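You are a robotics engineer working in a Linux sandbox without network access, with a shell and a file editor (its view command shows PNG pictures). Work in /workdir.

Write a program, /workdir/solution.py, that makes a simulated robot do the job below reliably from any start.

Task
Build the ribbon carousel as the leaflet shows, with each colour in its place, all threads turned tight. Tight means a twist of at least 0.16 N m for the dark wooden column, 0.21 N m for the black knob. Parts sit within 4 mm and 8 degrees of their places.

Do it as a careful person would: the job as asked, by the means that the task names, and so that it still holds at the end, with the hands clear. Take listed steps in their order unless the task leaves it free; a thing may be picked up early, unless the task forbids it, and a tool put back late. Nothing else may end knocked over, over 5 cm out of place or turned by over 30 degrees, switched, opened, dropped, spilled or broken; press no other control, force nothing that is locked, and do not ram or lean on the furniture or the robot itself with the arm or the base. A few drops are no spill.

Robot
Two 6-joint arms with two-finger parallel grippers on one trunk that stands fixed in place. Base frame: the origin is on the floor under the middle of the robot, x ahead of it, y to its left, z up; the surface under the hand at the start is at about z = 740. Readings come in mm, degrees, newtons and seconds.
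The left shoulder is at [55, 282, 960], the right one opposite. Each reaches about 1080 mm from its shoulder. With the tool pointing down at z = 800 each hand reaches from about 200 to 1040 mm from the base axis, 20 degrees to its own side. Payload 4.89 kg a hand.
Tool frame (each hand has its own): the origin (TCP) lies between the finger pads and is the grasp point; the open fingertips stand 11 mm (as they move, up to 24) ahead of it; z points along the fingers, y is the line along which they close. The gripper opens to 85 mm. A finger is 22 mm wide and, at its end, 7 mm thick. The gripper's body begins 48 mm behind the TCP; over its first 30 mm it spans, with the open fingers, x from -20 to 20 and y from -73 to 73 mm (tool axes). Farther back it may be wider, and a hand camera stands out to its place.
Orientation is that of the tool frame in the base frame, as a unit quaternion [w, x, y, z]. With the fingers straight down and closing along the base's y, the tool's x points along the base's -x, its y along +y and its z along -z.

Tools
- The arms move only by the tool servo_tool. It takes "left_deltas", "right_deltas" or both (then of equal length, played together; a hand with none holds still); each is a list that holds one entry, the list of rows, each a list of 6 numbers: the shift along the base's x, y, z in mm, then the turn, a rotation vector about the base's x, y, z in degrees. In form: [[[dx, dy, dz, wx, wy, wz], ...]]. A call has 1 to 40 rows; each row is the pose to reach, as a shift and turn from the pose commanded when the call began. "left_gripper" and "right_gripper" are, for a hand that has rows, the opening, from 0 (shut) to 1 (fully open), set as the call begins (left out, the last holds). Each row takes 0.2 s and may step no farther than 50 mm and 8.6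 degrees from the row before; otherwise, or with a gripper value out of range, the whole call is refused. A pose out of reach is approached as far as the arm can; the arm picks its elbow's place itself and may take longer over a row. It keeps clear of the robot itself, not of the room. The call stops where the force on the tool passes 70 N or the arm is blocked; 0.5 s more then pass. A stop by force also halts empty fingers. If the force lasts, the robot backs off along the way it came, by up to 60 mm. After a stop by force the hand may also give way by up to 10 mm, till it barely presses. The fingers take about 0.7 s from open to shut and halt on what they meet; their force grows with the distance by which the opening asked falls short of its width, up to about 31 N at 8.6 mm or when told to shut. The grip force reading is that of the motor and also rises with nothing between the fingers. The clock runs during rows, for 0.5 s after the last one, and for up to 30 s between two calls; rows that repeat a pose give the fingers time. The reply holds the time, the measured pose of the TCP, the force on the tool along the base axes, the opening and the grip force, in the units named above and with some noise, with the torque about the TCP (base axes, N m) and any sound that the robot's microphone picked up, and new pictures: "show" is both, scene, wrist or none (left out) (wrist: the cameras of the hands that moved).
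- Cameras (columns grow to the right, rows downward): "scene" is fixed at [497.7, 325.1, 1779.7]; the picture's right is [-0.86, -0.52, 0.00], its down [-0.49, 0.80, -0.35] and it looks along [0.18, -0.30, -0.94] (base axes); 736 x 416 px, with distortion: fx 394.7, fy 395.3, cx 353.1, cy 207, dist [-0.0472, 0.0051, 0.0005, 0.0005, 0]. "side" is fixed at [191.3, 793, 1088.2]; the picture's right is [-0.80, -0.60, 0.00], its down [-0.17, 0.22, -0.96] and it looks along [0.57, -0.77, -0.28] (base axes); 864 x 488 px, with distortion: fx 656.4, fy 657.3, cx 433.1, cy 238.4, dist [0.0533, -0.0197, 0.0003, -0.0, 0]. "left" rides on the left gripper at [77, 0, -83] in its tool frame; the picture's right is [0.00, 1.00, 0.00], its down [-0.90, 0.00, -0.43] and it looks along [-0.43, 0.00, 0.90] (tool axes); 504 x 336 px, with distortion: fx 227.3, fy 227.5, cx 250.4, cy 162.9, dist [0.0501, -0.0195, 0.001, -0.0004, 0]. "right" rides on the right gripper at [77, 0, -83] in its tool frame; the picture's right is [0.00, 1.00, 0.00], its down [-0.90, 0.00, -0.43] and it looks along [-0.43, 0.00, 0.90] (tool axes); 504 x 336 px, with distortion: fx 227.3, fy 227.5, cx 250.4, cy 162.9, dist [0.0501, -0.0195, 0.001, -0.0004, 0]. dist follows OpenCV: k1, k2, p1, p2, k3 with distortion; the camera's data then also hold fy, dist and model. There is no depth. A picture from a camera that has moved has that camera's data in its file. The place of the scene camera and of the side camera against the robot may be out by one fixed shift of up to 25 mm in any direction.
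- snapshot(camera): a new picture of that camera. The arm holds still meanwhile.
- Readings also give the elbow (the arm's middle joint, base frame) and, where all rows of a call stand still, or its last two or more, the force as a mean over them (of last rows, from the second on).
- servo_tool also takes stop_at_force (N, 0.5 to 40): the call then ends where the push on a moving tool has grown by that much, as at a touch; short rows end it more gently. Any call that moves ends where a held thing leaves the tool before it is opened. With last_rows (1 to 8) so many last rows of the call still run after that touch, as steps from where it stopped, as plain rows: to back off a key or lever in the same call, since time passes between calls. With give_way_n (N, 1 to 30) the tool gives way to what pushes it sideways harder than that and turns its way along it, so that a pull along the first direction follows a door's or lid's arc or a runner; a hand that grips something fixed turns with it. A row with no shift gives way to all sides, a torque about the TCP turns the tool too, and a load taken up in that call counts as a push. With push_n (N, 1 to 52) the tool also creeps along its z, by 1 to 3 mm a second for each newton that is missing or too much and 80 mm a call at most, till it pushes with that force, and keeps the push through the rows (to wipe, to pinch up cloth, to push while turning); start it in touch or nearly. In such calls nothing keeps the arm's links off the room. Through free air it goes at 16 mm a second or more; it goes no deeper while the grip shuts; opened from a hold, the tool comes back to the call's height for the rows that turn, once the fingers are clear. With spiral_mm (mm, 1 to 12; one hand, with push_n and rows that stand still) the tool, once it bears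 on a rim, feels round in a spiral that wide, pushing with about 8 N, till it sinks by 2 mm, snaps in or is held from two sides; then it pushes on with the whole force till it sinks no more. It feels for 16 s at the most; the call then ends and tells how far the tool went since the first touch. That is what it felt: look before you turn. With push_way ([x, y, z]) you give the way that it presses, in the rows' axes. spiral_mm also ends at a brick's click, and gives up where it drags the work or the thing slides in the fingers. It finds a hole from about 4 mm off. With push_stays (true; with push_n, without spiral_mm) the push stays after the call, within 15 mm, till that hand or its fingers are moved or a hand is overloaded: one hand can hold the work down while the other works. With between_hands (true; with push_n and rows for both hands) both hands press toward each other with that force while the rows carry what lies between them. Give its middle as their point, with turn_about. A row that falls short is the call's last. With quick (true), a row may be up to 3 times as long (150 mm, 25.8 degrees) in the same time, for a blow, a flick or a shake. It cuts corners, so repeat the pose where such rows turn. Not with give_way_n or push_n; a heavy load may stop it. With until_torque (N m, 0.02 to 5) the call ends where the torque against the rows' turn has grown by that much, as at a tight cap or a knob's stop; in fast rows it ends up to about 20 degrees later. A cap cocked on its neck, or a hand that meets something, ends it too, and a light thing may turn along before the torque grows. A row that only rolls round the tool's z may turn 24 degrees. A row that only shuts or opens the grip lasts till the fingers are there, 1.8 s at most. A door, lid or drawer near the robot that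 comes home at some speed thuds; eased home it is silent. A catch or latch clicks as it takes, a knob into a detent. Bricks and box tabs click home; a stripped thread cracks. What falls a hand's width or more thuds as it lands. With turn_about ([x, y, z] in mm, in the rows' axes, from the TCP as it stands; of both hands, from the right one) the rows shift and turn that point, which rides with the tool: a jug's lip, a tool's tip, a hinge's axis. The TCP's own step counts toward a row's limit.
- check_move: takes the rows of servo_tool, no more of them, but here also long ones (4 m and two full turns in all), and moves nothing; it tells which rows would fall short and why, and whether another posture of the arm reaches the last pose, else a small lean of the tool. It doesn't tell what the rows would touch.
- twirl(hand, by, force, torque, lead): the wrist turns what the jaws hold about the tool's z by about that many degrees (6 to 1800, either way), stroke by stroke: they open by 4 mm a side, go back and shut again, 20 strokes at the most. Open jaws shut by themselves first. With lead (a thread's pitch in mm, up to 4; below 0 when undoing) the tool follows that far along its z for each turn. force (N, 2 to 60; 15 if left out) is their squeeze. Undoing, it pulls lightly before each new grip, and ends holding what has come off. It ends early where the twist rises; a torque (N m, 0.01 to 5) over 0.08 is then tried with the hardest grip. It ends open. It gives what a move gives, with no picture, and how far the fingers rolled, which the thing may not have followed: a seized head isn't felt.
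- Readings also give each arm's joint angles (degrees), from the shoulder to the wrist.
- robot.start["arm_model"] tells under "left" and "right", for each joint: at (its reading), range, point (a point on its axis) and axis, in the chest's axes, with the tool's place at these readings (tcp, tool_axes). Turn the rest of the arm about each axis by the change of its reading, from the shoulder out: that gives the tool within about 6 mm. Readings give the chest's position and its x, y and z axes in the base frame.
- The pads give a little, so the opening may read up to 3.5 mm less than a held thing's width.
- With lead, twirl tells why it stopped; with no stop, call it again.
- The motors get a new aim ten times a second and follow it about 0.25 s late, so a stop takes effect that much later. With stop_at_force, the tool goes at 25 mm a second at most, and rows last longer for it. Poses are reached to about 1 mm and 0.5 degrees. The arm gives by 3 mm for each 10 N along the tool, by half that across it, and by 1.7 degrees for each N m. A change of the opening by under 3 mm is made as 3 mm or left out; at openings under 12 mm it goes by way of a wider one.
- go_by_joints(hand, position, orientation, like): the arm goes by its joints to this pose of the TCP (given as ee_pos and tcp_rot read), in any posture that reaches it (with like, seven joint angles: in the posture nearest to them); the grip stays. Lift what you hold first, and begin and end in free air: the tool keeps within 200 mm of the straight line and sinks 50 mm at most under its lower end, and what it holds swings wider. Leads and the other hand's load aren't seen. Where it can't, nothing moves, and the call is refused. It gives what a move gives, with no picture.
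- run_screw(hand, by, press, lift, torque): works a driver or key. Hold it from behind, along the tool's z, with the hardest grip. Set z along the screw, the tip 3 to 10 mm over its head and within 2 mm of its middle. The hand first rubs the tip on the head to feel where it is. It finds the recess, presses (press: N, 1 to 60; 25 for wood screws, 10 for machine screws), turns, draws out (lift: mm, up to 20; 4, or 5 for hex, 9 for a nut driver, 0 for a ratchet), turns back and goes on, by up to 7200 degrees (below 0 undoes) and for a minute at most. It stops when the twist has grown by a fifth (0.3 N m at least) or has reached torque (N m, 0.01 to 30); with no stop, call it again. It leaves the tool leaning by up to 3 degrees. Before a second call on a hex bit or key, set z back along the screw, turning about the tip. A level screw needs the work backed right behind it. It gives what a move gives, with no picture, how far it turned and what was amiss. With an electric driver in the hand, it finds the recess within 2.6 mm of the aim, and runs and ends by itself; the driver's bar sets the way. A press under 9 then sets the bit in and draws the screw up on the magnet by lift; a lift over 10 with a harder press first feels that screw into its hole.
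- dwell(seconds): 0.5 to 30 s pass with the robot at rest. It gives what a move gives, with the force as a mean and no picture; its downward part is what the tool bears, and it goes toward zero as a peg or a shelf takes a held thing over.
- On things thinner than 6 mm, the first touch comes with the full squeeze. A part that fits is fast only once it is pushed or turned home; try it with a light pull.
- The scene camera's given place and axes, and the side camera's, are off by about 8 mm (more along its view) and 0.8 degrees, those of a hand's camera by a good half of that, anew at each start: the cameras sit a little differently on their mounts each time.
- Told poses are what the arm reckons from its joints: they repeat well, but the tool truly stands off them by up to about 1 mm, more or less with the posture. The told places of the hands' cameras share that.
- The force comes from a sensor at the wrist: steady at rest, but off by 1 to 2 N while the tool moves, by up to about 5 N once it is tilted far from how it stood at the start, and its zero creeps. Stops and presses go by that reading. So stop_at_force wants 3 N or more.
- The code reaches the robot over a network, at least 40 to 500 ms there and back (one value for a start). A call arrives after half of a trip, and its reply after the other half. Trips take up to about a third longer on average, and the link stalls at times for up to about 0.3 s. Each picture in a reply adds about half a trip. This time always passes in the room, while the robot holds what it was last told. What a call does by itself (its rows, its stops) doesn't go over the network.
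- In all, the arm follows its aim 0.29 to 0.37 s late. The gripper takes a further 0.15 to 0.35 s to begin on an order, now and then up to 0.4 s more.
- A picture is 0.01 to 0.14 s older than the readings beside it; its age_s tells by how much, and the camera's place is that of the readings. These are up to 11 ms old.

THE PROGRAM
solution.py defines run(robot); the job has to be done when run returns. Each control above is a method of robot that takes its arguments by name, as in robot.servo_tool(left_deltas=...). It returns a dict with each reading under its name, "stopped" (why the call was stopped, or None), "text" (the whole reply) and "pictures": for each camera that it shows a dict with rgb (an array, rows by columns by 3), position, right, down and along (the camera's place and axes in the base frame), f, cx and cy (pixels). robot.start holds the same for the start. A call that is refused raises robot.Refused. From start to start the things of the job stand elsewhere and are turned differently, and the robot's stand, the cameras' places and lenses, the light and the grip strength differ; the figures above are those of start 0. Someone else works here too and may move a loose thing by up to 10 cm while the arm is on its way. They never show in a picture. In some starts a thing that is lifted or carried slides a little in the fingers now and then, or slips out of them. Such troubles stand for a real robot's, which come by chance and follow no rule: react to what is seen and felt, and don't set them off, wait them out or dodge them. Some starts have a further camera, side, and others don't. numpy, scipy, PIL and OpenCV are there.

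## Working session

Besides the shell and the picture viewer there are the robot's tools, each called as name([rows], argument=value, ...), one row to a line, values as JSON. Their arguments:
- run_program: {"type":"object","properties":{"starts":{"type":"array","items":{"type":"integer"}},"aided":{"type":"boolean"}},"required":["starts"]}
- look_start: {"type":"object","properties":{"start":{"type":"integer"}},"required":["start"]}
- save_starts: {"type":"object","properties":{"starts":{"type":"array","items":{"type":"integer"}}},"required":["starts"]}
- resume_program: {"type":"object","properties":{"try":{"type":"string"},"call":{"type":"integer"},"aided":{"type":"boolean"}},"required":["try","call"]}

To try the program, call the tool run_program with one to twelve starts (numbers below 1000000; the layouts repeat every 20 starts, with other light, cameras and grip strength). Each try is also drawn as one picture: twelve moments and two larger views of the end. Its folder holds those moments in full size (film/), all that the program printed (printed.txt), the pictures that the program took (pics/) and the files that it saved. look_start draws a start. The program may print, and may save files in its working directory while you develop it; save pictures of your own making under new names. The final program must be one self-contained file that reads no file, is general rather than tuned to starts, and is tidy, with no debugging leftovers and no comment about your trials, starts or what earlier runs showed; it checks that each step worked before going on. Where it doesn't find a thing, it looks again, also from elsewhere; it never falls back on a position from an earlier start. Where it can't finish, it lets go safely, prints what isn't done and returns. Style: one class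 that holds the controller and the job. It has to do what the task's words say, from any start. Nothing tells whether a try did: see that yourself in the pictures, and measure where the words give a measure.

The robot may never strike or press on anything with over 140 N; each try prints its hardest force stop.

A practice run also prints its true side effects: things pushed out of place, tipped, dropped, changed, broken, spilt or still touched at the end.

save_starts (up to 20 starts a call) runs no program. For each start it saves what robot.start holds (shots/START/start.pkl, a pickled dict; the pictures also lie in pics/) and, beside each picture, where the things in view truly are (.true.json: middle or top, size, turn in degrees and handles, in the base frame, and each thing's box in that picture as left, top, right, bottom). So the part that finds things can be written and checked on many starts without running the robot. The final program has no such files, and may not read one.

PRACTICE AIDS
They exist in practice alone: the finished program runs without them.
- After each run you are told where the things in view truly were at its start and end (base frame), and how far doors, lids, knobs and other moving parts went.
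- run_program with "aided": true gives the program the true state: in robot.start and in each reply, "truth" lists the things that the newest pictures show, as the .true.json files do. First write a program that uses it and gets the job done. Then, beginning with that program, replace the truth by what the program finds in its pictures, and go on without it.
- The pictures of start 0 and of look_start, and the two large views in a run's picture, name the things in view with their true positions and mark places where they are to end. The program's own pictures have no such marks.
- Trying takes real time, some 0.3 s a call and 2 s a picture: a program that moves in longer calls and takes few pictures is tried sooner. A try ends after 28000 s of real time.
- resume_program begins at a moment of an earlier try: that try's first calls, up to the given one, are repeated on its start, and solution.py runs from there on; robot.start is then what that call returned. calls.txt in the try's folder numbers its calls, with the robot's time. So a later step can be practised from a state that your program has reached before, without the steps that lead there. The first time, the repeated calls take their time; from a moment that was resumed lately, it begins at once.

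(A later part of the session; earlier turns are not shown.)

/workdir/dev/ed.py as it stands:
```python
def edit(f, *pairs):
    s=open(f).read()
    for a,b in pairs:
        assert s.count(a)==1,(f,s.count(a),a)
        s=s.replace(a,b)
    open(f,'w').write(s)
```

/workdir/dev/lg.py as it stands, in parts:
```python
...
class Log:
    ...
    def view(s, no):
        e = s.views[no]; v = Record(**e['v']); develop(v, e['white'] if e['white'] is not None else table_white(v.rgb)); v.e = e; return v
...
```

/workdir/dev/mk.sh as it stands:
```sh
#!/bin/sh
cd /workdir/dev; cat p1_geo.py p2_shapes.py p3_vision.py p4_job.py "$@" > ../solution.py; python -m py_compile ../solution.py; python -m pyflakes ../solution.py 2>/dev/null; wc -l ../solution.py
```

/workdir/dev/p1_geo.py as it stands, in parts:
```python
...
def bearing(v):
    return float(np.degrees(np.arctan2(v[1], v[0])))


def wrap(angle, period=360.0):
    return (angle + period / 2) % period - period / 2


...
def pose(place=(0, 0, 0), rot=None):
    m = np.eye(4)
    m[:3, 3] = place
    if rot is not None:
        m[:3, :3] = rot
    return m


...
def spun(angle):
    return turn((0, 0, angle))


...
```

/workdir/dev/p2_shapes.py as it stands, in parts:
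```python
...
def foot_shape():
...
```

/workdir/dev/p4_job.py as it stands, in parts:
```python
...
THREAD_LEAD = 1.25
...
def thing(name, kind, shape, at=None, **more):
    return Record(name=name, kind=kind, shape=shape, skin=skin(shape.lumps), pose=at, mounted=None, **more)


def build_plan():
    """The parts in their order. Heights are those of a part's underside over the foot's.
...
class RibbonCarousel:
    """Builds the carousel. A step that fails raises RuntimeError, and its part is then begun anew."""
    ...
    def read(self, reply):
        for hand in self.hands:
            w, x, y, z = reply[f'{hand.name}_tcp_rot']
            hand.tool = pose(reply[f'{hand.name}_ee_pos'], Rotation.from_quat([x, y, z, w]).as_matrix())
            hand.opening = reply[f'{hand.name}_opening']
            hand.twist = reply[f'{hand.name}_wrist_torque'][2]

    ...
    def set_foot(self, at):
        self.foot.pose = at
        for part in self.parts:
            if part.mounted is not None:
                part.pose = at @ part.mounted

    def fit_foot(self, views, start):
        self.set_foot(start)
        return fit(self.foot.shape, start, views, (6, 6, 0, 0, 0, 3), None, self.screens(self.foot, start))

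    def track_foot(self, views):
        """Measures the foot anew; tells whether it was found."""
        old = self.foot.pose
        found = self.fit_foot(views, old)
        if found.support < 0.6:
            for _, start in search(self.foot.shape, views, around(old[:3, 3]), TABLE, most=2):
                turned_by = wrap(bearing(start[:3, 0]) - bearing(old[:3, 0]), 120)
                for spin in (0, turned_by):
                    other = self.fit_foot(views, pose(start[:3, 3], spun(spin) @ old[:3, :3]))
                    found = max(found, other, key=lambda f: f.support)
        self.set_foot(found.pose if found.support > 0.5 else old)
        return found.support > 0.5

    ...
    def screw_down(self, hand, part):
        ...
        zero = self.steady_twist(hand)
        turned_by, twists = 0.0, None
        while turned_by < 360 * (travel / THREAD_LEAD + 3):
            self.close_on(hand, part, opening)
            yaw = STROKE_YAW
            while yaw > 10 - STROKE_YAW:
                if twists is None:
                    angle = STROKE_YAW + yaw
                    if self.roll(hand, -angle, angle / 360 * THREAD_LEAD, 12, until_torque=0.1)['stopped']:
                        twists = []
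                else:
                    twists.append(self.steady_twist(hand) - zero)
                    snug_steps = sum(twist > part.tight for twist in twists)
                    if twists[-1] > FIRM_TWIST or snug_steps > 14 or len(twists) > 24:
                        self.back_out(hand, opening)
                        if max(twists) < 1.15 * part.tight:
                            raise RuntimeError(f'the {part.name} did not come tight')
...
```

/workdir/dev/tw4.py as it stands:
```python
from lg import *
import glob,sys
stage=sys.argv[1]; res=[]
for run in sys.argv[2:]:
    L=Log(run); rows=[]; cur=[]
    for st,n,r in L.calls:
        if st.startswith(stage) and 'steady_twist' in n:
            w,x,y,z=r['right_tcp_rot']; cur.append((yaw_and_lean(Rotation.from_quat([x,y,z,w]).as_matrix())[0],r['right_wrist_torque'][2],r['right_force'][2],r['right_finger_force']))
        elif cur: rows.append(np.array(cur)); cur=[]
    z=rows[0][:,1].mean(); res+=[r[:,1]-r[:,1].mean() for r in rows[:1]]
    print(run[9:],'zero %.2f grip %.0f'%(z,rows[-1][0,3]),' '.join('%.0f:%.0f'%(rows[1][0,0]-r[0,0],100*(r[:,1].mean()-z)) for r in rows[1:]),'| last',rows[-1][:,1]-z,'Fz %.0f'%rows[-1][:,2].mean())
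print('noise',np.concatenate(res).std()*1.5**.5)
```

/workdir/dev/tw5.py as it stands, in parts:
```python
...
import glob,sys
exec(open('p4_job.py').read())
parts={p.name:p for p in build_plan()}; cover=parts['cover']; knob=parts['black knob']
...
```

run_program(starts=[156,91,94,98,92,224,85,158], aided=true)

```text
start 156: the program ran to its end; ended at 1066 s after 584 calls; force stops 0; side effects: none; picture: runs/024_start156/film.png
truly, at the start (base frame, mm): carousel foot middle [773.0, -17.0, 758.0], turned -155.0 degrees; wooden spindle middle [664.0, -394.0, 807.0], turned -85.0 degrees; wooden spindle middle [739.0, -387.0, 807.0], turned -85.0 degrees; wooden spindle middle [814.0, -380.0, 807.0], turned -85.0 degrees; purple ribbon spool middle [582.0, 204.0, 766.0], turned -114.0 degrees; yellow ribbon spool middle [827.0, 404.0, 765.0], turned -175.0 degrees; red ribbon spool middle [755.0, 233.0, 761.0], turned -90.0 degrees; teal ribbon spool middle [582.0, 381.0, 759.0], turned 94.0 degrees; pink ribbon spool middle [697.0, 308.0, 756.0], turned -83.0 degrees; blue ribbon spool middle [823.0, 309.0, 761.0], turned 86.0 degrees; orange ribbon spool middle [848.0, 229.0, 760.0], turned 36.0 degrees; green ribbon spool middle [682.0, 183.0, 755.0], turned 14.0 degrees; three-armed cover middle [861.0, -251.0, 760.0], turned -85.0 degrees; dark wooden column middle [717.0, -309.0, 808.0], turned -85.0 degrees; black knob middle [757.0, -181.0, 758.0], turned -131.0 degrees; ribbon spool board middle [755.0, 315.0, 743.0], turned -90.0 degrees
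truly, at the end (base frame, mm): carousel foot middle [772.0, -17.0, 758.0], turned -156.0 degrees; wooden spindle middle [795.0, -66.0, 821.0], turned -100.0 degrees; wooden spindle middle [804.0, 27.0, 821.0], turned -76.0 degrees; wooden spindle middle [719.0, -12.0, 821.0], turned -92.0 degrees; purple ribbon spool middle [795.0, -66.0, 797.0], turned -157.0 degrees; yellow ribbon spool middle [795.0, -66.0, 837.0], turned 149.0 degrees; red ribbon spool middle [804.0, 26.0, 791.0], turned -66.0 degrees; teal ribbon spool middle [804.0, 27.0, 820.0], turned 119.0 degrees; pink ribbon spool middle [803.0, 27.0, 844.0], turned -73.0 degrees; blue ribbon spool middle [719.0, -13.0, 791.0], turned 80.0 degrees; orange ribbon spool middle [720.0, -13.0, 820.0], turned 30.0 degrees; green ribbon spool middle [719.0, -13.0, 844.0], turned 10.0 degrees; three-armed cover middle [780.0, -6.0, 869.0], turned -35.0 degrees; dark wooden column middle [772.0, -17.0, 823.0], turned -86.0 degrees; black knob middle [772.0, -17.0, 886.0], turned -146.0 degrees; closet door middle [627.0, -716.0, 1056.0], slid to 880.0 (shut 0.0, open 880.0)
truly, parts that move: closet door slides from 0 (shut) to 880 (open) mm: 880 at the start, 880 to 880 on the way, 880 at the end
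The carousel is built.

start 91: the program ran to its end; ended at 1345 s after 623 calls; force stops 0; side effects: none; picture: runs/024_start91/film.png
truly, at the start (base frame, mm): carousel foot middle [678.0, 82.0, 758.0], turned -110.0 degrees; wooden spindle middle [585.0, -305.0, 807.0], turned -90.0 degrees; wooden spindle middle [660.0, -305.0, 807.0], turned -90.0 degrees; wooden spindle middle [735.0, -305.0, 807.0], turned -90.0 degrees; purple ribbon spool middle [565.0, 328.0, 767.0], turned -39.0 degrees; yellow ribbon spool middle [745.0, 511.0, 765.0], turned 28.0 degrees; red ribbon spool middle [664.0, 335.0, 761.0], turned -168.0 degrees; teal ribbon spool middle [572.0, 531.0, 760.0], turned 7.0 degrees; pink ribbon spool middle [803.0, 345.0, 756.0], turned 52.0 degrees; blue ribbon spool middle [716.0, 418.0, 761.0], turned -141.0 degrees; orange ribbon spool middle [788.0, 433.0, 760.0], turned 179.0 degrees; green ribbon spool middle [654.0, 532.0, 756.0], turned 31.0 degrees; three-armed cover middle [794.0, -180.0, 760.0], turned -90.0 degrees; dark wooden column middle [645.0, -225.0, 808.0], turned -90.0 degrees; black knob middle [576.0, -64.0, 755.0], turned -167.0 degrees; ribbon spool board middle [701.0, 418.0, 743.0], turned -92.0 degrees
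truly, at the end (base frame, mm): carousel foot middle [678.0, 82.0, 758.0], turned -110.0 degrees; wooden spindle middle [669.0, 136.0, 821.0], turned -77.0 degrees; wooden spindle middle [636.0, 48.0, 821.0], turned -99.0 degrees; wooden spindle middle [728.0, 63.0, 821.0], turned -98.0 degrees; purple ribbon spool middle [729.0, 63.0, 797.0], turned -48.0 degrees; yellow ribbon spool middle [728.0, 64.0, 837.0], turned 21.0 degrees; red ribbon spool middle [669.0, 136.0, 791.0], turned 159.0 degrees; teal ribbon spool middle [669.0, 135.0, 820.0], turned -28.0 degrees; pink ribbon spool middle [668.0, 135.0, 844.0], turned 17.0 degrees; blue ribbon spool middle [636.0, 47.0, 791.0], turned -129.0 degrees; orange ribbon spool middle [637.0, 48.0, 820.0], turned -171.0 degrees; green ribbon spool middle [637.0, 47.0, 844.0], turned 25.0 degrees; three-armed cover middle [675.0, 96.0, 869.0], turned 9.0 degrees; dark wooden column middle [678.0, 82.0, 823.0], turned -96.0 degrees; black knob middle [678.0, 82.0, 886.0], turned 123.0 degrees; closet door middle [577.0, -616.0, 1056.0], slid to 880.0 (shut 0.0, open 880.0)
truly, parts that move: closet door slides from 0 (shut) to 880 (open) mm: 880 at the start, 880 to 880 on the way, 880 at the end
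Trouble: the purple spool has moved.
The carousel is built.

start 94: the program ran to its end; ended at 1158 s after 626 calls; force stops 0; side effects: none; picture: runs/024_start94/film.png
truly, at the start (base frame, mm): carousel foot middle [601.0, 81.0, 758.0], turned -41.0 degrees; wooden spindle middle [539.0, -279.0, 807.0], turned -91.0 degrees; wooden spindle middle [614.0, -281.0, 807.0], turned -91.0 degrees; wooden spindle middle [689.0, -283.0, 807.0], turned -91.0 degrees; purple ribbon spool middle [491.0, 457.0, 767.0], turned 20.0 degrees; yellow ribbon spool middle [742.0, 338.0, 765.0], turned 77.0 degrees; red ribbon spool middle [655.0, 333.0, 761.0], turned -90.0 degrees; teal ribbon spool middle [719.0, 548.0, 759.0], turned -96.0 degrees; pink ribbon spool middle [621.0, 486.0, 756.0], turned -54.0 degrees; blue ribbon spool middle [655.0, 415.0, 761.0], turned -90.0 degrees; orange ribbon spool middle [727.0, 473.0, 760.0], turned -147.0 degrees; green ribbon spool middle [534.0, 285.0, 755.0], turned 115.0 degrees; three-armed cover middle [751.0, -159.0, 760.0], turned -91.0 degrees; dark wooden column middle [601.0, -201.0, 808.0], turned -91.0 degrees; black knob middle [628.0, -102.0, 758.0], turned -5.0 degrees; ribbon spool board middle [655.0, 415.0, 743.0], turned -90.0 degrees
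truly, at the end (base frame, mm): carousel foot middle [601.0, 82.0, 758.0], turned -44.0 degrees; wooden spindle middle [548.0, 95.0, 821.0], turned -79.0 degrees; wooden spindle middle [616.0, 30.0, 821.0], turned -78.0 degrees; wooden spindle middle [638.0, 121.0, 821.0], turned -98.0 degrees; purple ribbon spool middle [638.0, 121.0, 797.0], turned 19.0 degrees; yellow ribbon spool middle [638.0, 121.0, 837.0], turned 79.0 degrees; red ribbon spool middle [548.0, 95.0, 791.0], turned -88.0 degrees; teal ribbon spool middle [549.0, 94.0, 820.0], turned -125.0 degrees; pink ribbon spool middle [549.0, 94.0, 844.0], turned -52.0 degrees; blue ribbon spool middle [617.0, 30.0, 791.0], turned -126.0 degrees; orange ribbon spool middle [616.0, 30.0, 820.0], turned -175.0 degrees; green ribbon spool middle [616.0, 30.0, 844.0], turned 85.0 degrees; three-armed cover middle [611.0, 92.0, 869.0], turned -44.0 degrees; dark wooden column middle [601.0, 82.0, 823.0], turned -94.0 degrees; black knob middle [601.0, 82.0, 886.0], turned -20.0 degrees; closet door middle [527.0, -616.0, 1056.0], slid to 880.0 (shut 0.0, open 880.0)
truly, parts that move: closet door slides from 0 (shut) to 880 (open) mm: 880 at the start, 880 to 880 on the way, 880 at the end
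The carousel is built.

start 98: the program ran to its end; ended at 1200 s after 596 calls; force stops 0; side effects: none; picture: runs/024_start98/film.png
truly, at the start (base frame, mm): carousel foot middle [699.0, 93.0, 758.0], turned -110.0 degrees; wooden spindle middle [539.0, -298.0, 807.0], turned -93.0 degrees; wooden spindle middle [614.0, -301.0, 807.0], turned -93.0 degrees; wooden spindle middle [688.0, -305.0, 807.0], turned -93.0 degrees; purple ribbon spool middle [539.0, 460.0, 767.0], turned 2.0 degrees; yellow ribbon spool middle [711.0, 489.0, 765.0], turned 87.0 degrees; red ribbon spool middle [723.0, 325.0, 761.0], turned 3.0 degrees; teal ribbon spool middle [555.0, 526.0, 760.0], turned -92.0 degrees; pink ribbon spool middle [625.0, 527.0, 756.0], turned -160.0 degrees; blue ribbon spool middle [638.0, 420.0, 761.0], turned 69.0 degrees; orange ribbon spool middle [753.0, 416.0, 760.0], turned 136.0 degrees; green ribbon spool middle [565.0, 286.0, 755.0], turned 69.0 degrees; three-armed cover middle [753.0, -183.0, 760.0], turned -93.0 degrees; dark wooden column middle [603.0, -221.0, 808.0], turned -93.0 degrees; black knob middle [489.0, -343.0, 752.0], turned 124.0 degrees; ribbon spool board middle [667.0, 416.0, 743.0], turned -92.0 degrees
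truly, at the end (base frame, mm): carousel foot middle [701.0, 96.0, 758.0], turned -123.0 degrees; wooden spindle middle [746.0, 67.0, 821.0], turned -112.0 degrees; wooden spindle middle [653.0, 72.0, 821.0], turned -112.0 degrees; wooden spindle middle [704.0, 150.0, 821.0], turned -97.0 degrees; purple ribbon spool middle [746.0, 66.0, 797.0], turned -45.0 degrees; yellow ribbon spool middle [746.0, 67.0, 837.0], turned 69.0 degrees; red ribbon spool middle [703.0, 150.0, 791.0], turned -44.0 degrees; teal ribbon spool middle [703.0, 149.0, 820.0], turned -154.0 degrees; pink ribbon spool middle [704.0, 149.0, 844.0], turned 152.0 degrees; blue ribbon spool middle [653.0, 71.0, 791.0], turned 69.0 degrees; orange ribbon spool middle [653.0, 71.0, 820.0], turned 132.0 degrees; green ribbon spool middle [653.0, 71.0, 844.0], turned 52.0 degrees; three-armed cover middle [701.0, 109.0, 869.0], turned -3.0 degrees; dark wooden column middle [701.0, 96.0, 823.0], turned -112.0 degrees; black knob middle [701.0, 96.0, 886.0], turned 102.0 degrees; closet door middle [527.0, -616.0, 1056.0], slid to 880.0 (shut 0.0, open 880.0)
truly, parts that move: closet door slides from 0 (shut) to 880 (open) mm: 880 at the start, 880 to 880 on the way, 880 at the end
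Trouble: the cover has not stayed in its place.
Not done: cover.

start 92: the program ran to its end; ended at 1167 s after 617 calls; force stops 0; side effects: none; picture: runs/024_start92/film.png
truly, at the start (base frame, mm): carousel foot middle [615.0, 48.0, 758.0], turned -175.0 degrees; wooden spindle middle [522.0, -299.0, 807.0], turned -91.0 degrees; wooden spindle middle [597.0, -300.0, 807.0], turned -91.0 degrees; wooden spindle middle [672.0, -302.0, 807.0], turned -91.0 degrees; purple ribbon spool middle [584.0, 433.0, 767.0], turned -95.0 degrees; yellow ribbon spool middle [764.0, 510.0, 765.0], turned -123.0 degrees; red ribbon spool middle [607.0, 329.0, 761.0], turned 140.0 degrees; teal ribbon spool middle [544.0, 533.0, 760.0], turned 2.0 degrees; pink ribbon spool middle [652.0, 483.0, 756.0], turned -177.0 degrees; blue ribbon spool middle [655.0, 415.0, 761.0], turned -90.0 degrees; orange ribbon spool middle [730.0, 361.0, 760.0], turned 47.0 degrees; green ribbon spool middle [509.0, 335.0, 756.0], turned -86.0 degrees; three-armed cover middle [733.0, -178.0, 760.0], turned -91.0 degrees; dark wooden column middle [584.0, -220.0, 808.0], turned -91.0 degrees; black knob middle [567.0, -169.0, 758.0], turned 43.0 degrees; ribbon spool board middle [655.0, 415.0, 743.0], turned -90.0 degrees
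truly, at the end (base frame, mm): carousel foot middle [615.0, 49.0, 758.0], turned -175.0 degrees; wooden spindle middle [659.0, 79.0, 821.0], turned -87.0 degrees; wooden spindle middle [566.0, 72.0, 821.0], turned -86.0 degrees; wooden spindle middle [619.0, -5.0, 821.0], turned -97.0 degrees; purple ribbon spool middle [619.0, -5.0, 797.0], turned -138.0 degrees; yellow ribbon spool middle [619.0, -5.0, 837.0], turned -157.0 degrees; red ribbon spool middle [659.0, 79.0, 791.0], turned 139.0 degrees; teal ribbon spool middle [659.0, 80.0, 820.0], turned 7.0 degrees; pink ribbon spool middle [660.0, 80.0, 844.0], turned -130.0 degrees; blue ribbon spool middle [566.0, 72.0, 791.0], turned -40.0 degrees; orange ribbon spool middle [566.0, 73.0, 820.0], turned 51.0 degrees; green ribbon spool middle [567.0, 72.0, 844.0], turned -81.0 degrees; three-armed cover middle [626.0, 56.0, 869.0], turned -56.0 degrees; dark wooden column middle [615.0, 49.0, 823.0], turned -86.0 degrees; black knob middle [615.0, 49.0, 886.0], turned 35.0 degrees; closet door middle [527.0, -616.0, 1056.0], slid to 880.0 (shut 0.0, open 880.0)
truly, parts that move: closet door slides from 0 (shut) to 880 (open) mm: 880 at the start, 880 to 880 on the way, 880 at the end
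Trouble: the yellow spool has moved.
Trouble: the pink spool left the fingers.
The carousel is built.

start 224: the program ran to its end; ended at 1110 s after 577 calls; force stops 0; side effects: none; picture: runs/024_start224/film.png
truly, at the start (base frame, mm): carousel foot middle [651.0, 14.0, 758.0], turned 34.0 degrees; wooden spindle middle [587.0, -342.0, 807.0], turned -91.0 degrees; wooden spindle middle [662.0, -343.0, 807.0], turned -91.0 degrees; wooden spindle middle [737.0, -344.0, 807.0], turned -91.0 degrees; purple ribbon spool middle [623.0, 272.0, 767.0], turned -22.0 degrees; yellow ribbon spool middle [807.0, 422.0, 765.0], turned -13.0 degrees; red ribbon spool middle [701.0, 289.0, 761.0], turned -88.0 degrees; teal ribbon spool middle [574.0, 481.0, 760.0], turned 72.0 degrees; pink ribbon spool middle [657.0, 462.0, 756.0], turned 137.0 degrees; blue ribbon spool middle [698.0, 371.0, 761.0], turned -88.0 degrees; orange ribbon spool middle [769.0, 349.0, 760.0], turned -179.0 degrees; green ribbon spool middle [529.0, 312.0, 755.0], turned 98.0 degrees; three-armed cover middle [798.0, -220.0, 760.0], turned -91.0 degrees; dark wooden column middle [649.0, -262.0, 808.0], turned -91.0 degrees; black knob middle [798.0, -321.0, 758.0], turned 129.0 degrees; ribbon spool board middle [698.0, 371.0, 743.0], turned -88.0 degrees
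truly, at the end (base frame, mm): carousel foot middle [651.0, 14.0, 758.0], turned 34.0 degrees; wooden spindle middle [705.0, 18.0, 821.0], turned -88.0 degrees; wooden spindle middle [622.0, 60.0, 821.0], turned -102.0 degrees; wooden spindle middle [627.0, -34.0, 821.0], turned -72.0 degrees; purple ribbon spool middle [622.0, 59.0, 797.0], turned -32.0 degrees; yellow ribbon spool middle [622.0, 60.0, 837.0], turned -26.0 degrees; red ribbon spool middle [627.0, -34.0, 791.0], turned -54.0 degrees; teal ribbon spool middle [627.0, -33.0, 820.0], turned 106.0 degrees; pink ribbon spool middle [628.0, -34.0, 844.0], turned 155.0 degrees; blue ribbon spool middle [705.0, 17.0, 791.0], turned -84.0 degrees; orange ribbon spool middle [705.0, 18.0, 820.0], turned -176.0 degrees; green ribbon spool middle [705.0, 17.0, 844.0], turned 101.0 degrees; three-armed cover middle [645.0, 2.0, 869.0], turned 154.0 degrees; dark wooden column middle [651.0, 14.0, 823.0], turned -87.0 degrees; black knob middle [651.0, 14.0, 886.0], turned 117.0 degrees; closet door middle [577.0, -666.0, 1056.0], slid to 880.0 (shut 0.0, open 880.0)
truly, parts that move: closet door slides from 0 (shut) to 880 (open) mm: 880 at the start, 880 to 880 on the way, 880 at the end
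The carousel is built.

start 85: the program ran to its end; ended at 1167 s after 630 calls; force stops 0; side effects: none; picture: runs/024_start85/film.png
truly, at the start (base frame, mm): carousel foot middle [651.0, 91.0, 758.0], turned -59.0 degrees; wooden spindle middle [539.0, -307.0, 807.0], turned -84.0 degrees; wooden spindle middle [613.0, -299.0, 807.0], turned -84.0 degrees; wooden spindle middle [688.0, -291.0, 807.0], turned -84.0 degrees; purple ribbon spool middle [533.0, 350.0, 767.0], turned 94.0 degrees; yellow ribbon spool middle [766.0, 500.0, 765.0], turned -84.0 degrees; red ribbon spool middle [679.0, 325.0, 761.0], turned -84.0 degrees; teal ribbon spool middle [500.0, 493.0, 760.0], turned -173.0 degrees; pink ribbon spool middle [628.0, 429.0, 756.0], turned -83.0 degrees; blue ribbon spool middle [707.0, 420.0, 761.0], turned 106.0 degrees; orange ribbon spool middle [747.0, 356.0, 760.0], turned 104.0 degrees; green ribbon spool middle [609.0, 322.0, 756.0], turned 142.0 degrees; three-armed cover middle [734.0, -161.0, 760.0], turned -84.0 degrees; dark wooden column middle [590.0, -221.0, 808.0], turned -84.0 degrees; black knob middle [529.0, -226.0, 758.0], turned 147.0 degrees; carousel parts board middle [649.0, -205.0, 751.0], turned -84.0 degrees
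truly, at the end (base frame, mm): carousel foot middle [651.0, 91.0, 758.0], turned -59.0 degrees; wooden spindle middle [604.0, 117.0, 821.0], turned -79.0 degrees; wooden spindle middle [651.0, 37.0, 821.0], turned -86.0 degrees; wooden spindle middle [697.0, 118.0, 821.0], turned -82.0 degrees; purple ribbon spool middle [698.0, 119.0, 797.0], turned 102.0 degrees; yellow ribbon spool middle [697.0, 118.0, 837.0], turned -83.0 degrees; red ribbon spool middle [604.0, 118.0, 791.0], turned -81.0 degrees; teal ribbon spool middle [604.0, 117.0, 820.0], turned -172.0 degrees; pink ribbon spool middle [604.0, 117.0, 844.0], turned -82.0 degrees; blue ribbon spool middle [651.0, 37.0, 791.0], turned 59.0 degrees; orange ribbon spool middle [651.0, 37.0, 820.0], turned 147.0 degrees; green ribbon spool middle [652.0, 37.0, 844.0], turned 103.0 degrees; three-armed cover middle [651.0, 77.0, 869.0], turned -179.0 degrees; dark wooden column middle [651.0, 91.0, 823.0], turned -80.0 degrees; black knob middle [651.0, 91.0, 886.0], turned 144.0 degrees; closet door middle [527.0, -616.0, 1056.0], slid to 880.0 (shut 0.0, open 880.0)
truly, parts that move: closet door slides from 0 (shut) to 880 (open) mm: 880 at the start, 880 to 880 on the way, 880 at the end
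Trouble: the left hand did not get where it should.
Trouble: the orange spool left the fingers.
Trouble: the green spool has moved.
The carousel is built.

start 158: the program ran to its end; ended at 1159 s after 607 calls; force stops 0; side effects: none; picture: runs/024_start158/film.png
truly, at the start (base frame, mm): carousel foot middle [699.0, 93.0, 758.0], turned -110.0 degrees; wooden spindle middle [539.0, -298.0, 807.0], turned -93.0 degrees; wooden spindle middle [614.0, -301.0, 807.0], turned -93.0 degrees; wooden spindle middle [688.0, -305.0, 807.0], turned -93.0 degrees; purple ribbon spool middle [539.0, 460.0, 767.0], turned 2.0 degrees; yellow ribbon spool middle [711.0, 489.0, 765.0], turned 87.0 degrees; red ribbon spool middle [723.0, 325.0, 761.0], turned 3.0 degrees; teal ribbon spool middle [555.0, 526.0, 760.0], turned -92.0 degrees; pink ribbon spool middle [625.0, 527.0, 756.0], turned -160.0 degrees; blue ribbon spool middle [638.0, 420.0, 761.0], turned 69.0 degrees; orange ribbon spool middle [753.0, 416.0, 760.0], turned 136.0 degrees; green ribbon spool middle [565.0, 286.0, 755.0], turned 69.0 degrees; three-armed cover middle [753.0, -183.0, 760.0], turned -93.0 degrees; dark wooden column middle [603.0, -221.0, 808.0], turned -93.0 degrees; black knob middle [489.0, -343.0, 752.0], turned 124.0 degrees; carousel parts board middle [663.0, -214.0, 751.0], turned -93.0 degrees
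truly, at the end (base frame, mm): carousel foot middle [699.0, 93.0, 758.0], turned -110.0 degrees; wooden spindle middle [690.0, 146.0, 821.0], turned -85.0 degrees; wooden spindle middle [658.0, 59.0, 821.0], turned -101.0 degrees; wooden spindle middle [750.0, 74.0, 821.0], turned -97.0 degrees; purple ribbon spool middle [750.0, 74.0, 797.0], turned -33.0 degrees; yellow ribbon spool middle [750.0, 74.0, 837.0], turned 81.0 degrees; red ribbon spool middle [690.0, 146.0, 791.0], turned -32.0 degrees; teal ribbon spool middle [690.0, 146.0, 820.0], turned -142.0 degrees; pink ribbon spool middle [690.0, 146.0, 844.0], turned 165.0 degrees; blue ribbon spool middle [658.0, 58.0, 791.0], turned 65.0 degrees; orange ribbon spool middle [659.0, 59.0, 820.0], turned 130.0 degrees; green ribbon spool middle [658.0, 58.0, 844.0], turned 65.0 degrees; three-armed cover middle [696.0, 106.0, 869.0], turned 10.0 degrees; dark wooden column middle [699.0, 93.0, 823.0], turned -98.0 degrees; black knob middle [699.0, 93.0, 886.0], turned 113.0 degrees; closet door middle [527.0, -616.0, 1056.0], slid to 880.0 (shut 0.0, open 880.0)
truly, parts that move: closet door slides from 0 (shut) to 880 (open) mm: 880 at the start, 880 to 880 on the way, 880 at the end
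The carousel is built.
```

```bash
cd /workdir/dev; R="024_start156 024_start91 024_start94 024_start98 024_start92 024_start224 024_start85 024_start158"; python tw4.py dark $R | cut -c1-170; python tw4.py black $R | cut -c1-200; grep -E "black knob: (confirm|TROUBLE)" ../runs/024_start98/events.txt | cut -c1-190; grep -B3 -A2 "did not get" ../runs/024_start85/events.txt | cut -c1-170
```

```text
156 zero -0.01 grip 42 0:-15 5:17 8:23 10:21 12:23 14:25 16:26 18:25 20:52 | last [0.51 0.54 0.51] Fz 5
91 zero 0.01 grip 35 0:-14 6:15 9:18 11:19 13:24 15:22 17:21 19:23 21:23 23:27 25:38 | last [0.41 0.34 0.4 ] Fz 4
94 zero 0.00 grip 28 0:-14 5:18 8:21 10:21 11:20 14:24 15:25 18:23 20:23 21:32 | last [0.35 0.28 0.33] Fz 5
98 zero 0.02 grip 41 0:-14 5:19 7:23 9:27 11:25 13:27 15:26 17:25 19:32 | last [0.33 0.35 0.28] Fz 5
92 zero 0.05 grip 26 0:-19 5:23 7:17 10:20 12:21 14:19 16:25 18:31 | last [0.29 0.34 0.31] Fz 4
224 zero 0.03 grip 25 0:-20 5:19 7:18 10:21 12:26 14:24 15:26 17:32 | last [0.31 0.33 0.32] Fz 4
85 zero -0.01 grip 43 0:-16 5:23 7:25 9:24 11:28 13:27 15:26 17:32 | last [0.33 0.33 0.29] Fz 5
158 zero 0.02 grip 30 0:-15 5:16 8:18 11:24 13:26 15:23 17:24 19:25 21:26 23:16 26:26 28:32 | last [0.37 0.27 0.33] Fz 4
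noise 0.006123724356957945
156 zero 0.01 grip 42 0:-26 5:19 10:31 12:35 | last [0.41 0.36 0.3 ] Fz 3
91 zero 0.01 grip 37 0:-22 5:21 9:34 | last [0.39 0.35 0.3 ] Fz 2
94 zero 0.01 grip 26 0:-6 6:1 12:3 18:-0 62:-10 67:12 73:12 79:19 84:21 88:29 90:31 92:30 94:33 | last [0.39 0.34 0.26] Fz 5
98 zero 0.03 grip 41 0:-6 6:9 11:14 17:17 23:25 25:31 | last [0.36 0.33 0.25] Fz 5
92 zero 0.06 grip 26 0:-13 5:9 11:4 17:13 23:18 28:32 | last [0.39 0.31 0.26] Fz 5
224 zero 0.03 grip 25 0:-12 5:29 7:36 | last [0.4  0.35 0.32] Fz 4
85 zero -0.02 grip 44 0:-9 6:14 12:9 18:24 20:29 22:29 24:35 | last [0.41 0.36 0.29] Fz 5
158 zero 0.01 grip 29 0:-12 5:24 8:19 13:30 15:29 17:29 19:33 | last [0.41 0.33 0.26] Fz 5
noise 0.005
1023 c522 black knob: confirm True [-0.07  0.13  5.49] tilt 0.0 (np.float64(0.87), 0) foot [np.float64(0.95)] [699.92  91.77] -20.52
1188 c589 black knob: confirm True [-0.26 -0.13 -2.49] tilt 0.01 (np.float64(0.83), 0) foot [np.float64(0.62)] [701.72  95.85] -20.99
1196 c595 black knob: confirm False [-0.72 -1.17  0.82] tilt 0.19 (np.float64(0.25), 0) foot [np.float64(0.65), np.float64(0.66), np.float64(0.72)] [702.02  96.03] -25.78
1196 c595 black knob: confirm False [-1.52 -1.14 -0.14] tilt 1.34 (np.float64(0.25), 0) foot [np.float64(0.65), np.float64(0.66), np.float64(0.72)] [702.02  96.03] -25.78
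1196 c595 black knob: confirm False [ 0.35  0.07 -1.57] tilt 1.09 (np.float64(0.49), 0) foot [np.float64(0.65), np.float64(0.66), np.float64(0.72)] [702.02  96.03] -25.78
 551 c296 orange spool: begin
 558 c300 orange spool: take yaw/lean -0.0 [ 0. -0.  0.] pitch 0.0 open 64 at [746.54 355.85 746.77] tilt 0.0
 577 c310 orange spool: NOTE heard thud
 577 c310 orange spool: TROUBLE the left hand did not get where it should
 577 c310 orange spool: begin
 578 c311 orange spool: TROUBLE the orange spool left the fingers
```

```bash
cd /workdir/dev; python - <<'E'
from ed import edit
edit('p4_job.py',
("""        \"\"\"Measures the foot anew; tells whether it was found.\"\"\"
        old = self.foot.pose
        found = self.fit_foot(views, old)
""","""        \"\"\"Measures the foot anew, which may have spun with a thread or been moved; tells whether it was found.\"\"\"
        old = self.foot.pose
        found = self.fit_foot(views, old)
        if found.support < 0.8:
            others = [self.fit_foot(views, found.pose @ pose(rot=spun(spin))) for spin in (-7, -14, -21, -28, 7)]
            found = max(found, *(f for f in others if f.support > found.support + 0.08), found, key=lambda f: f.support)
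"""),
("angle / 360 * THREAD_LEAD, 12, until_torque=0.1)","angle / 360 * THREAD_LEAD, 8, until_torque=0.1)"))
edit('p4_job.py',
("""            others = [self.fit_foot(views, found.pose @ pose(rot=spun(spin))) for spin in (-7, -14, -21, -28, 7)]
            found = max(found, *(f for f in others if f.support > found.support + 0.08), found, key=lambda f: f.support)
""","""            others = [self.fit_foot(views, found.pose @ pose(rot=spun(spin))) for spin in (-7, -14, -21, -28, 7)]
            best = max(others, key=lambda f: f.support)
            if best.support > found.support + 0.08:
                found = best
"""))
E
cat > tf1.py <<'E'
from lg import *
import glob,sys
exec(open('p4_job.py').read())
def job(e):
    s=RibbonCarousel.__new__(RibbonCarousel); s.left=Record(load=None); s.right=Record(load=None); s.hands=[s.left,s.right]
    s.foot=thing('foot','foot',foot_shape(),e['poses']['foot']); s.parts=build_plan(); s.fixtures=[]
    for p in s.parts:
        at=e['poses'][p.name]
        if at is None: continue
        rel=inv(s.foot.pose)@at
        if p.name==e['load']:
            h=getattr(s,e['hand']); h.load=p; h.held=e['held']; h.tool=e['v']['tool']; p.pose=at
        elif norm(rel[:2,3])<70: p.mounted=rel; p.pose=at
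        else: p.pose=at
    return s
mode=sys.argv[1]; res={}
for d in sorted(sum([glob.glob(f'/workdir/runs/{a}_start*') for a in sys.argv[2:]],[])):
    run=d.split('/')[-1]; L=Log(run)
    for i,e in enumerate(L.views):
        f=[t for t in e['truth'] if t['name']=='carousel foot']; fr=e['v'].get('fr')
        own=[x for x in L.fits if x[0]=='fit_foot' and x[1]==[i]]
        if not f or not own or fr=='overview': continue
        if mode=='stay':
            res.setdefault('n',[]).append(own[0][4])
            if own[0][4]>=0.8: continue
            s=job(e); s.track_foot([L.view(i)]); a=wrap(bearing(s.foot.pose[:3,0])-f[0]['yaw']-90); b=wrap(bearing(own[0][3][:3,0])-f[0]['yaw']-90)
            res.setdefault('low',[]).append(a)
            if abs(a)>1.6 or abs(b)>1.6: print(run,i,e['stage'],fr,'sup',own[0][4],'old %.1f new %.1f'%(b,a))
        elif fr=='confirm' and e['stage'] in('dark wooden column','black knob'):
            for err in (6,12,20):
                s=job(e); s.set_foot(pose(s.foot.pose[:3,3]+(2,-2,0),spun(f[0]['yaw']+90+err))); s.track_foot([L.view(i)])
                res.setdefault((e['stage'],err),[]).append(abs(wrap(bearing(s.foot.pose[:3,0])-f[0]['yaw']-90))<1.8)
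print({k:(len(v),round(float(np.mean(v)),2)) for k,v in res.items()})
E
(timeout 550 python tf1.py stay 024 021 > o_stay.txt 2>&1 &  timeout 550 python tf1.py spin 024 > o_spin.txt 2>&1; wait); tail -15 o_stay.txt | cut -c1-200; tail -3 o_spin.txt
```

```text
024_start98 138 black knob confirm sup 0.62 old 12.0 new -0.4
024_start98 139 black knob confirm sup 0.65 old 11.4 new -0.5
024_start98 140 black knob confirm sup 0.66 old 9.2 new -0.3
024_start98 141 black knob confirm sup 0.72 old 7.2 new -0.5
{'n': (687, 0.94), 'low': (7, -0.39)}
{('dark wooden column', 6): (16, 1.0), ('dark wooden column', 12): (16, 1.0), ('dark wooden column', 20): (16, 1.0), ('black knob', 6): (26, 0.65), ('black knob', 12): (26, 1.0), ('black knob', 20): (26, 1.0)}
```

```bash
cd /workdir/dev; python - <<'E'
from ed import edit
edit('p4_job.py',("if found.support < 0.8:\n            others","if found.support < 0.88:\n            others"),("best.support > found.support + 0.08","best.support > found.support + 0.04"))
E
sed -i 's/own\[0\]\[4\]>=0.8:/own[0][4]>=0.88:/; s/for err in (6,12,20)/for err in (4,6,9)/' tf1.py
(timeout 560 python tf1.py stay 024 021 020 > o_stay.txt 2>&1 &  timeout 560 python tf1.py spin 024 > o_spin.txt 2>&1; wait); tail -12 o_stay.txt | cut -c1-200; tail -3 o_spin.txt
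```

```text
024_start98 138 black knob confirm sup 0.62 old 12.0 new -0.4
024_start98 139 black knob confirm sup 0.65 old 11.4 new -0.5
024_start98 140 black knob confirm sup 0.66 old 9.2 new -0.3
024_start98 141 black knob confirm sup 0.72 old 7.2 new -0.5
{'n': (1020, 0.94), 'low': (35, -0.21)}
{('dark wooden column', 4): (16, 1.0), ('dark wooden column', 6): (16, 1.0), ('dark wooden column', 9): (16, 1.0), ('black knob', 4): (26, 1.0), ('black knob', 6): (26, 0.96), ('black knob', 9): (26, 1.0)}
```

```bash
cd /workdir/dev; sh mk.sh; awk 'length>120' ../solution.py | wc -l; grep -c "pickle\|truth" ../solution.py; cp ../solution.py sol_025.py; md5sum ../solution.py
```

```text
1383 ../solution.py
0
0
25c621e112f6433f195827c620a9d205  ../solution.py
```

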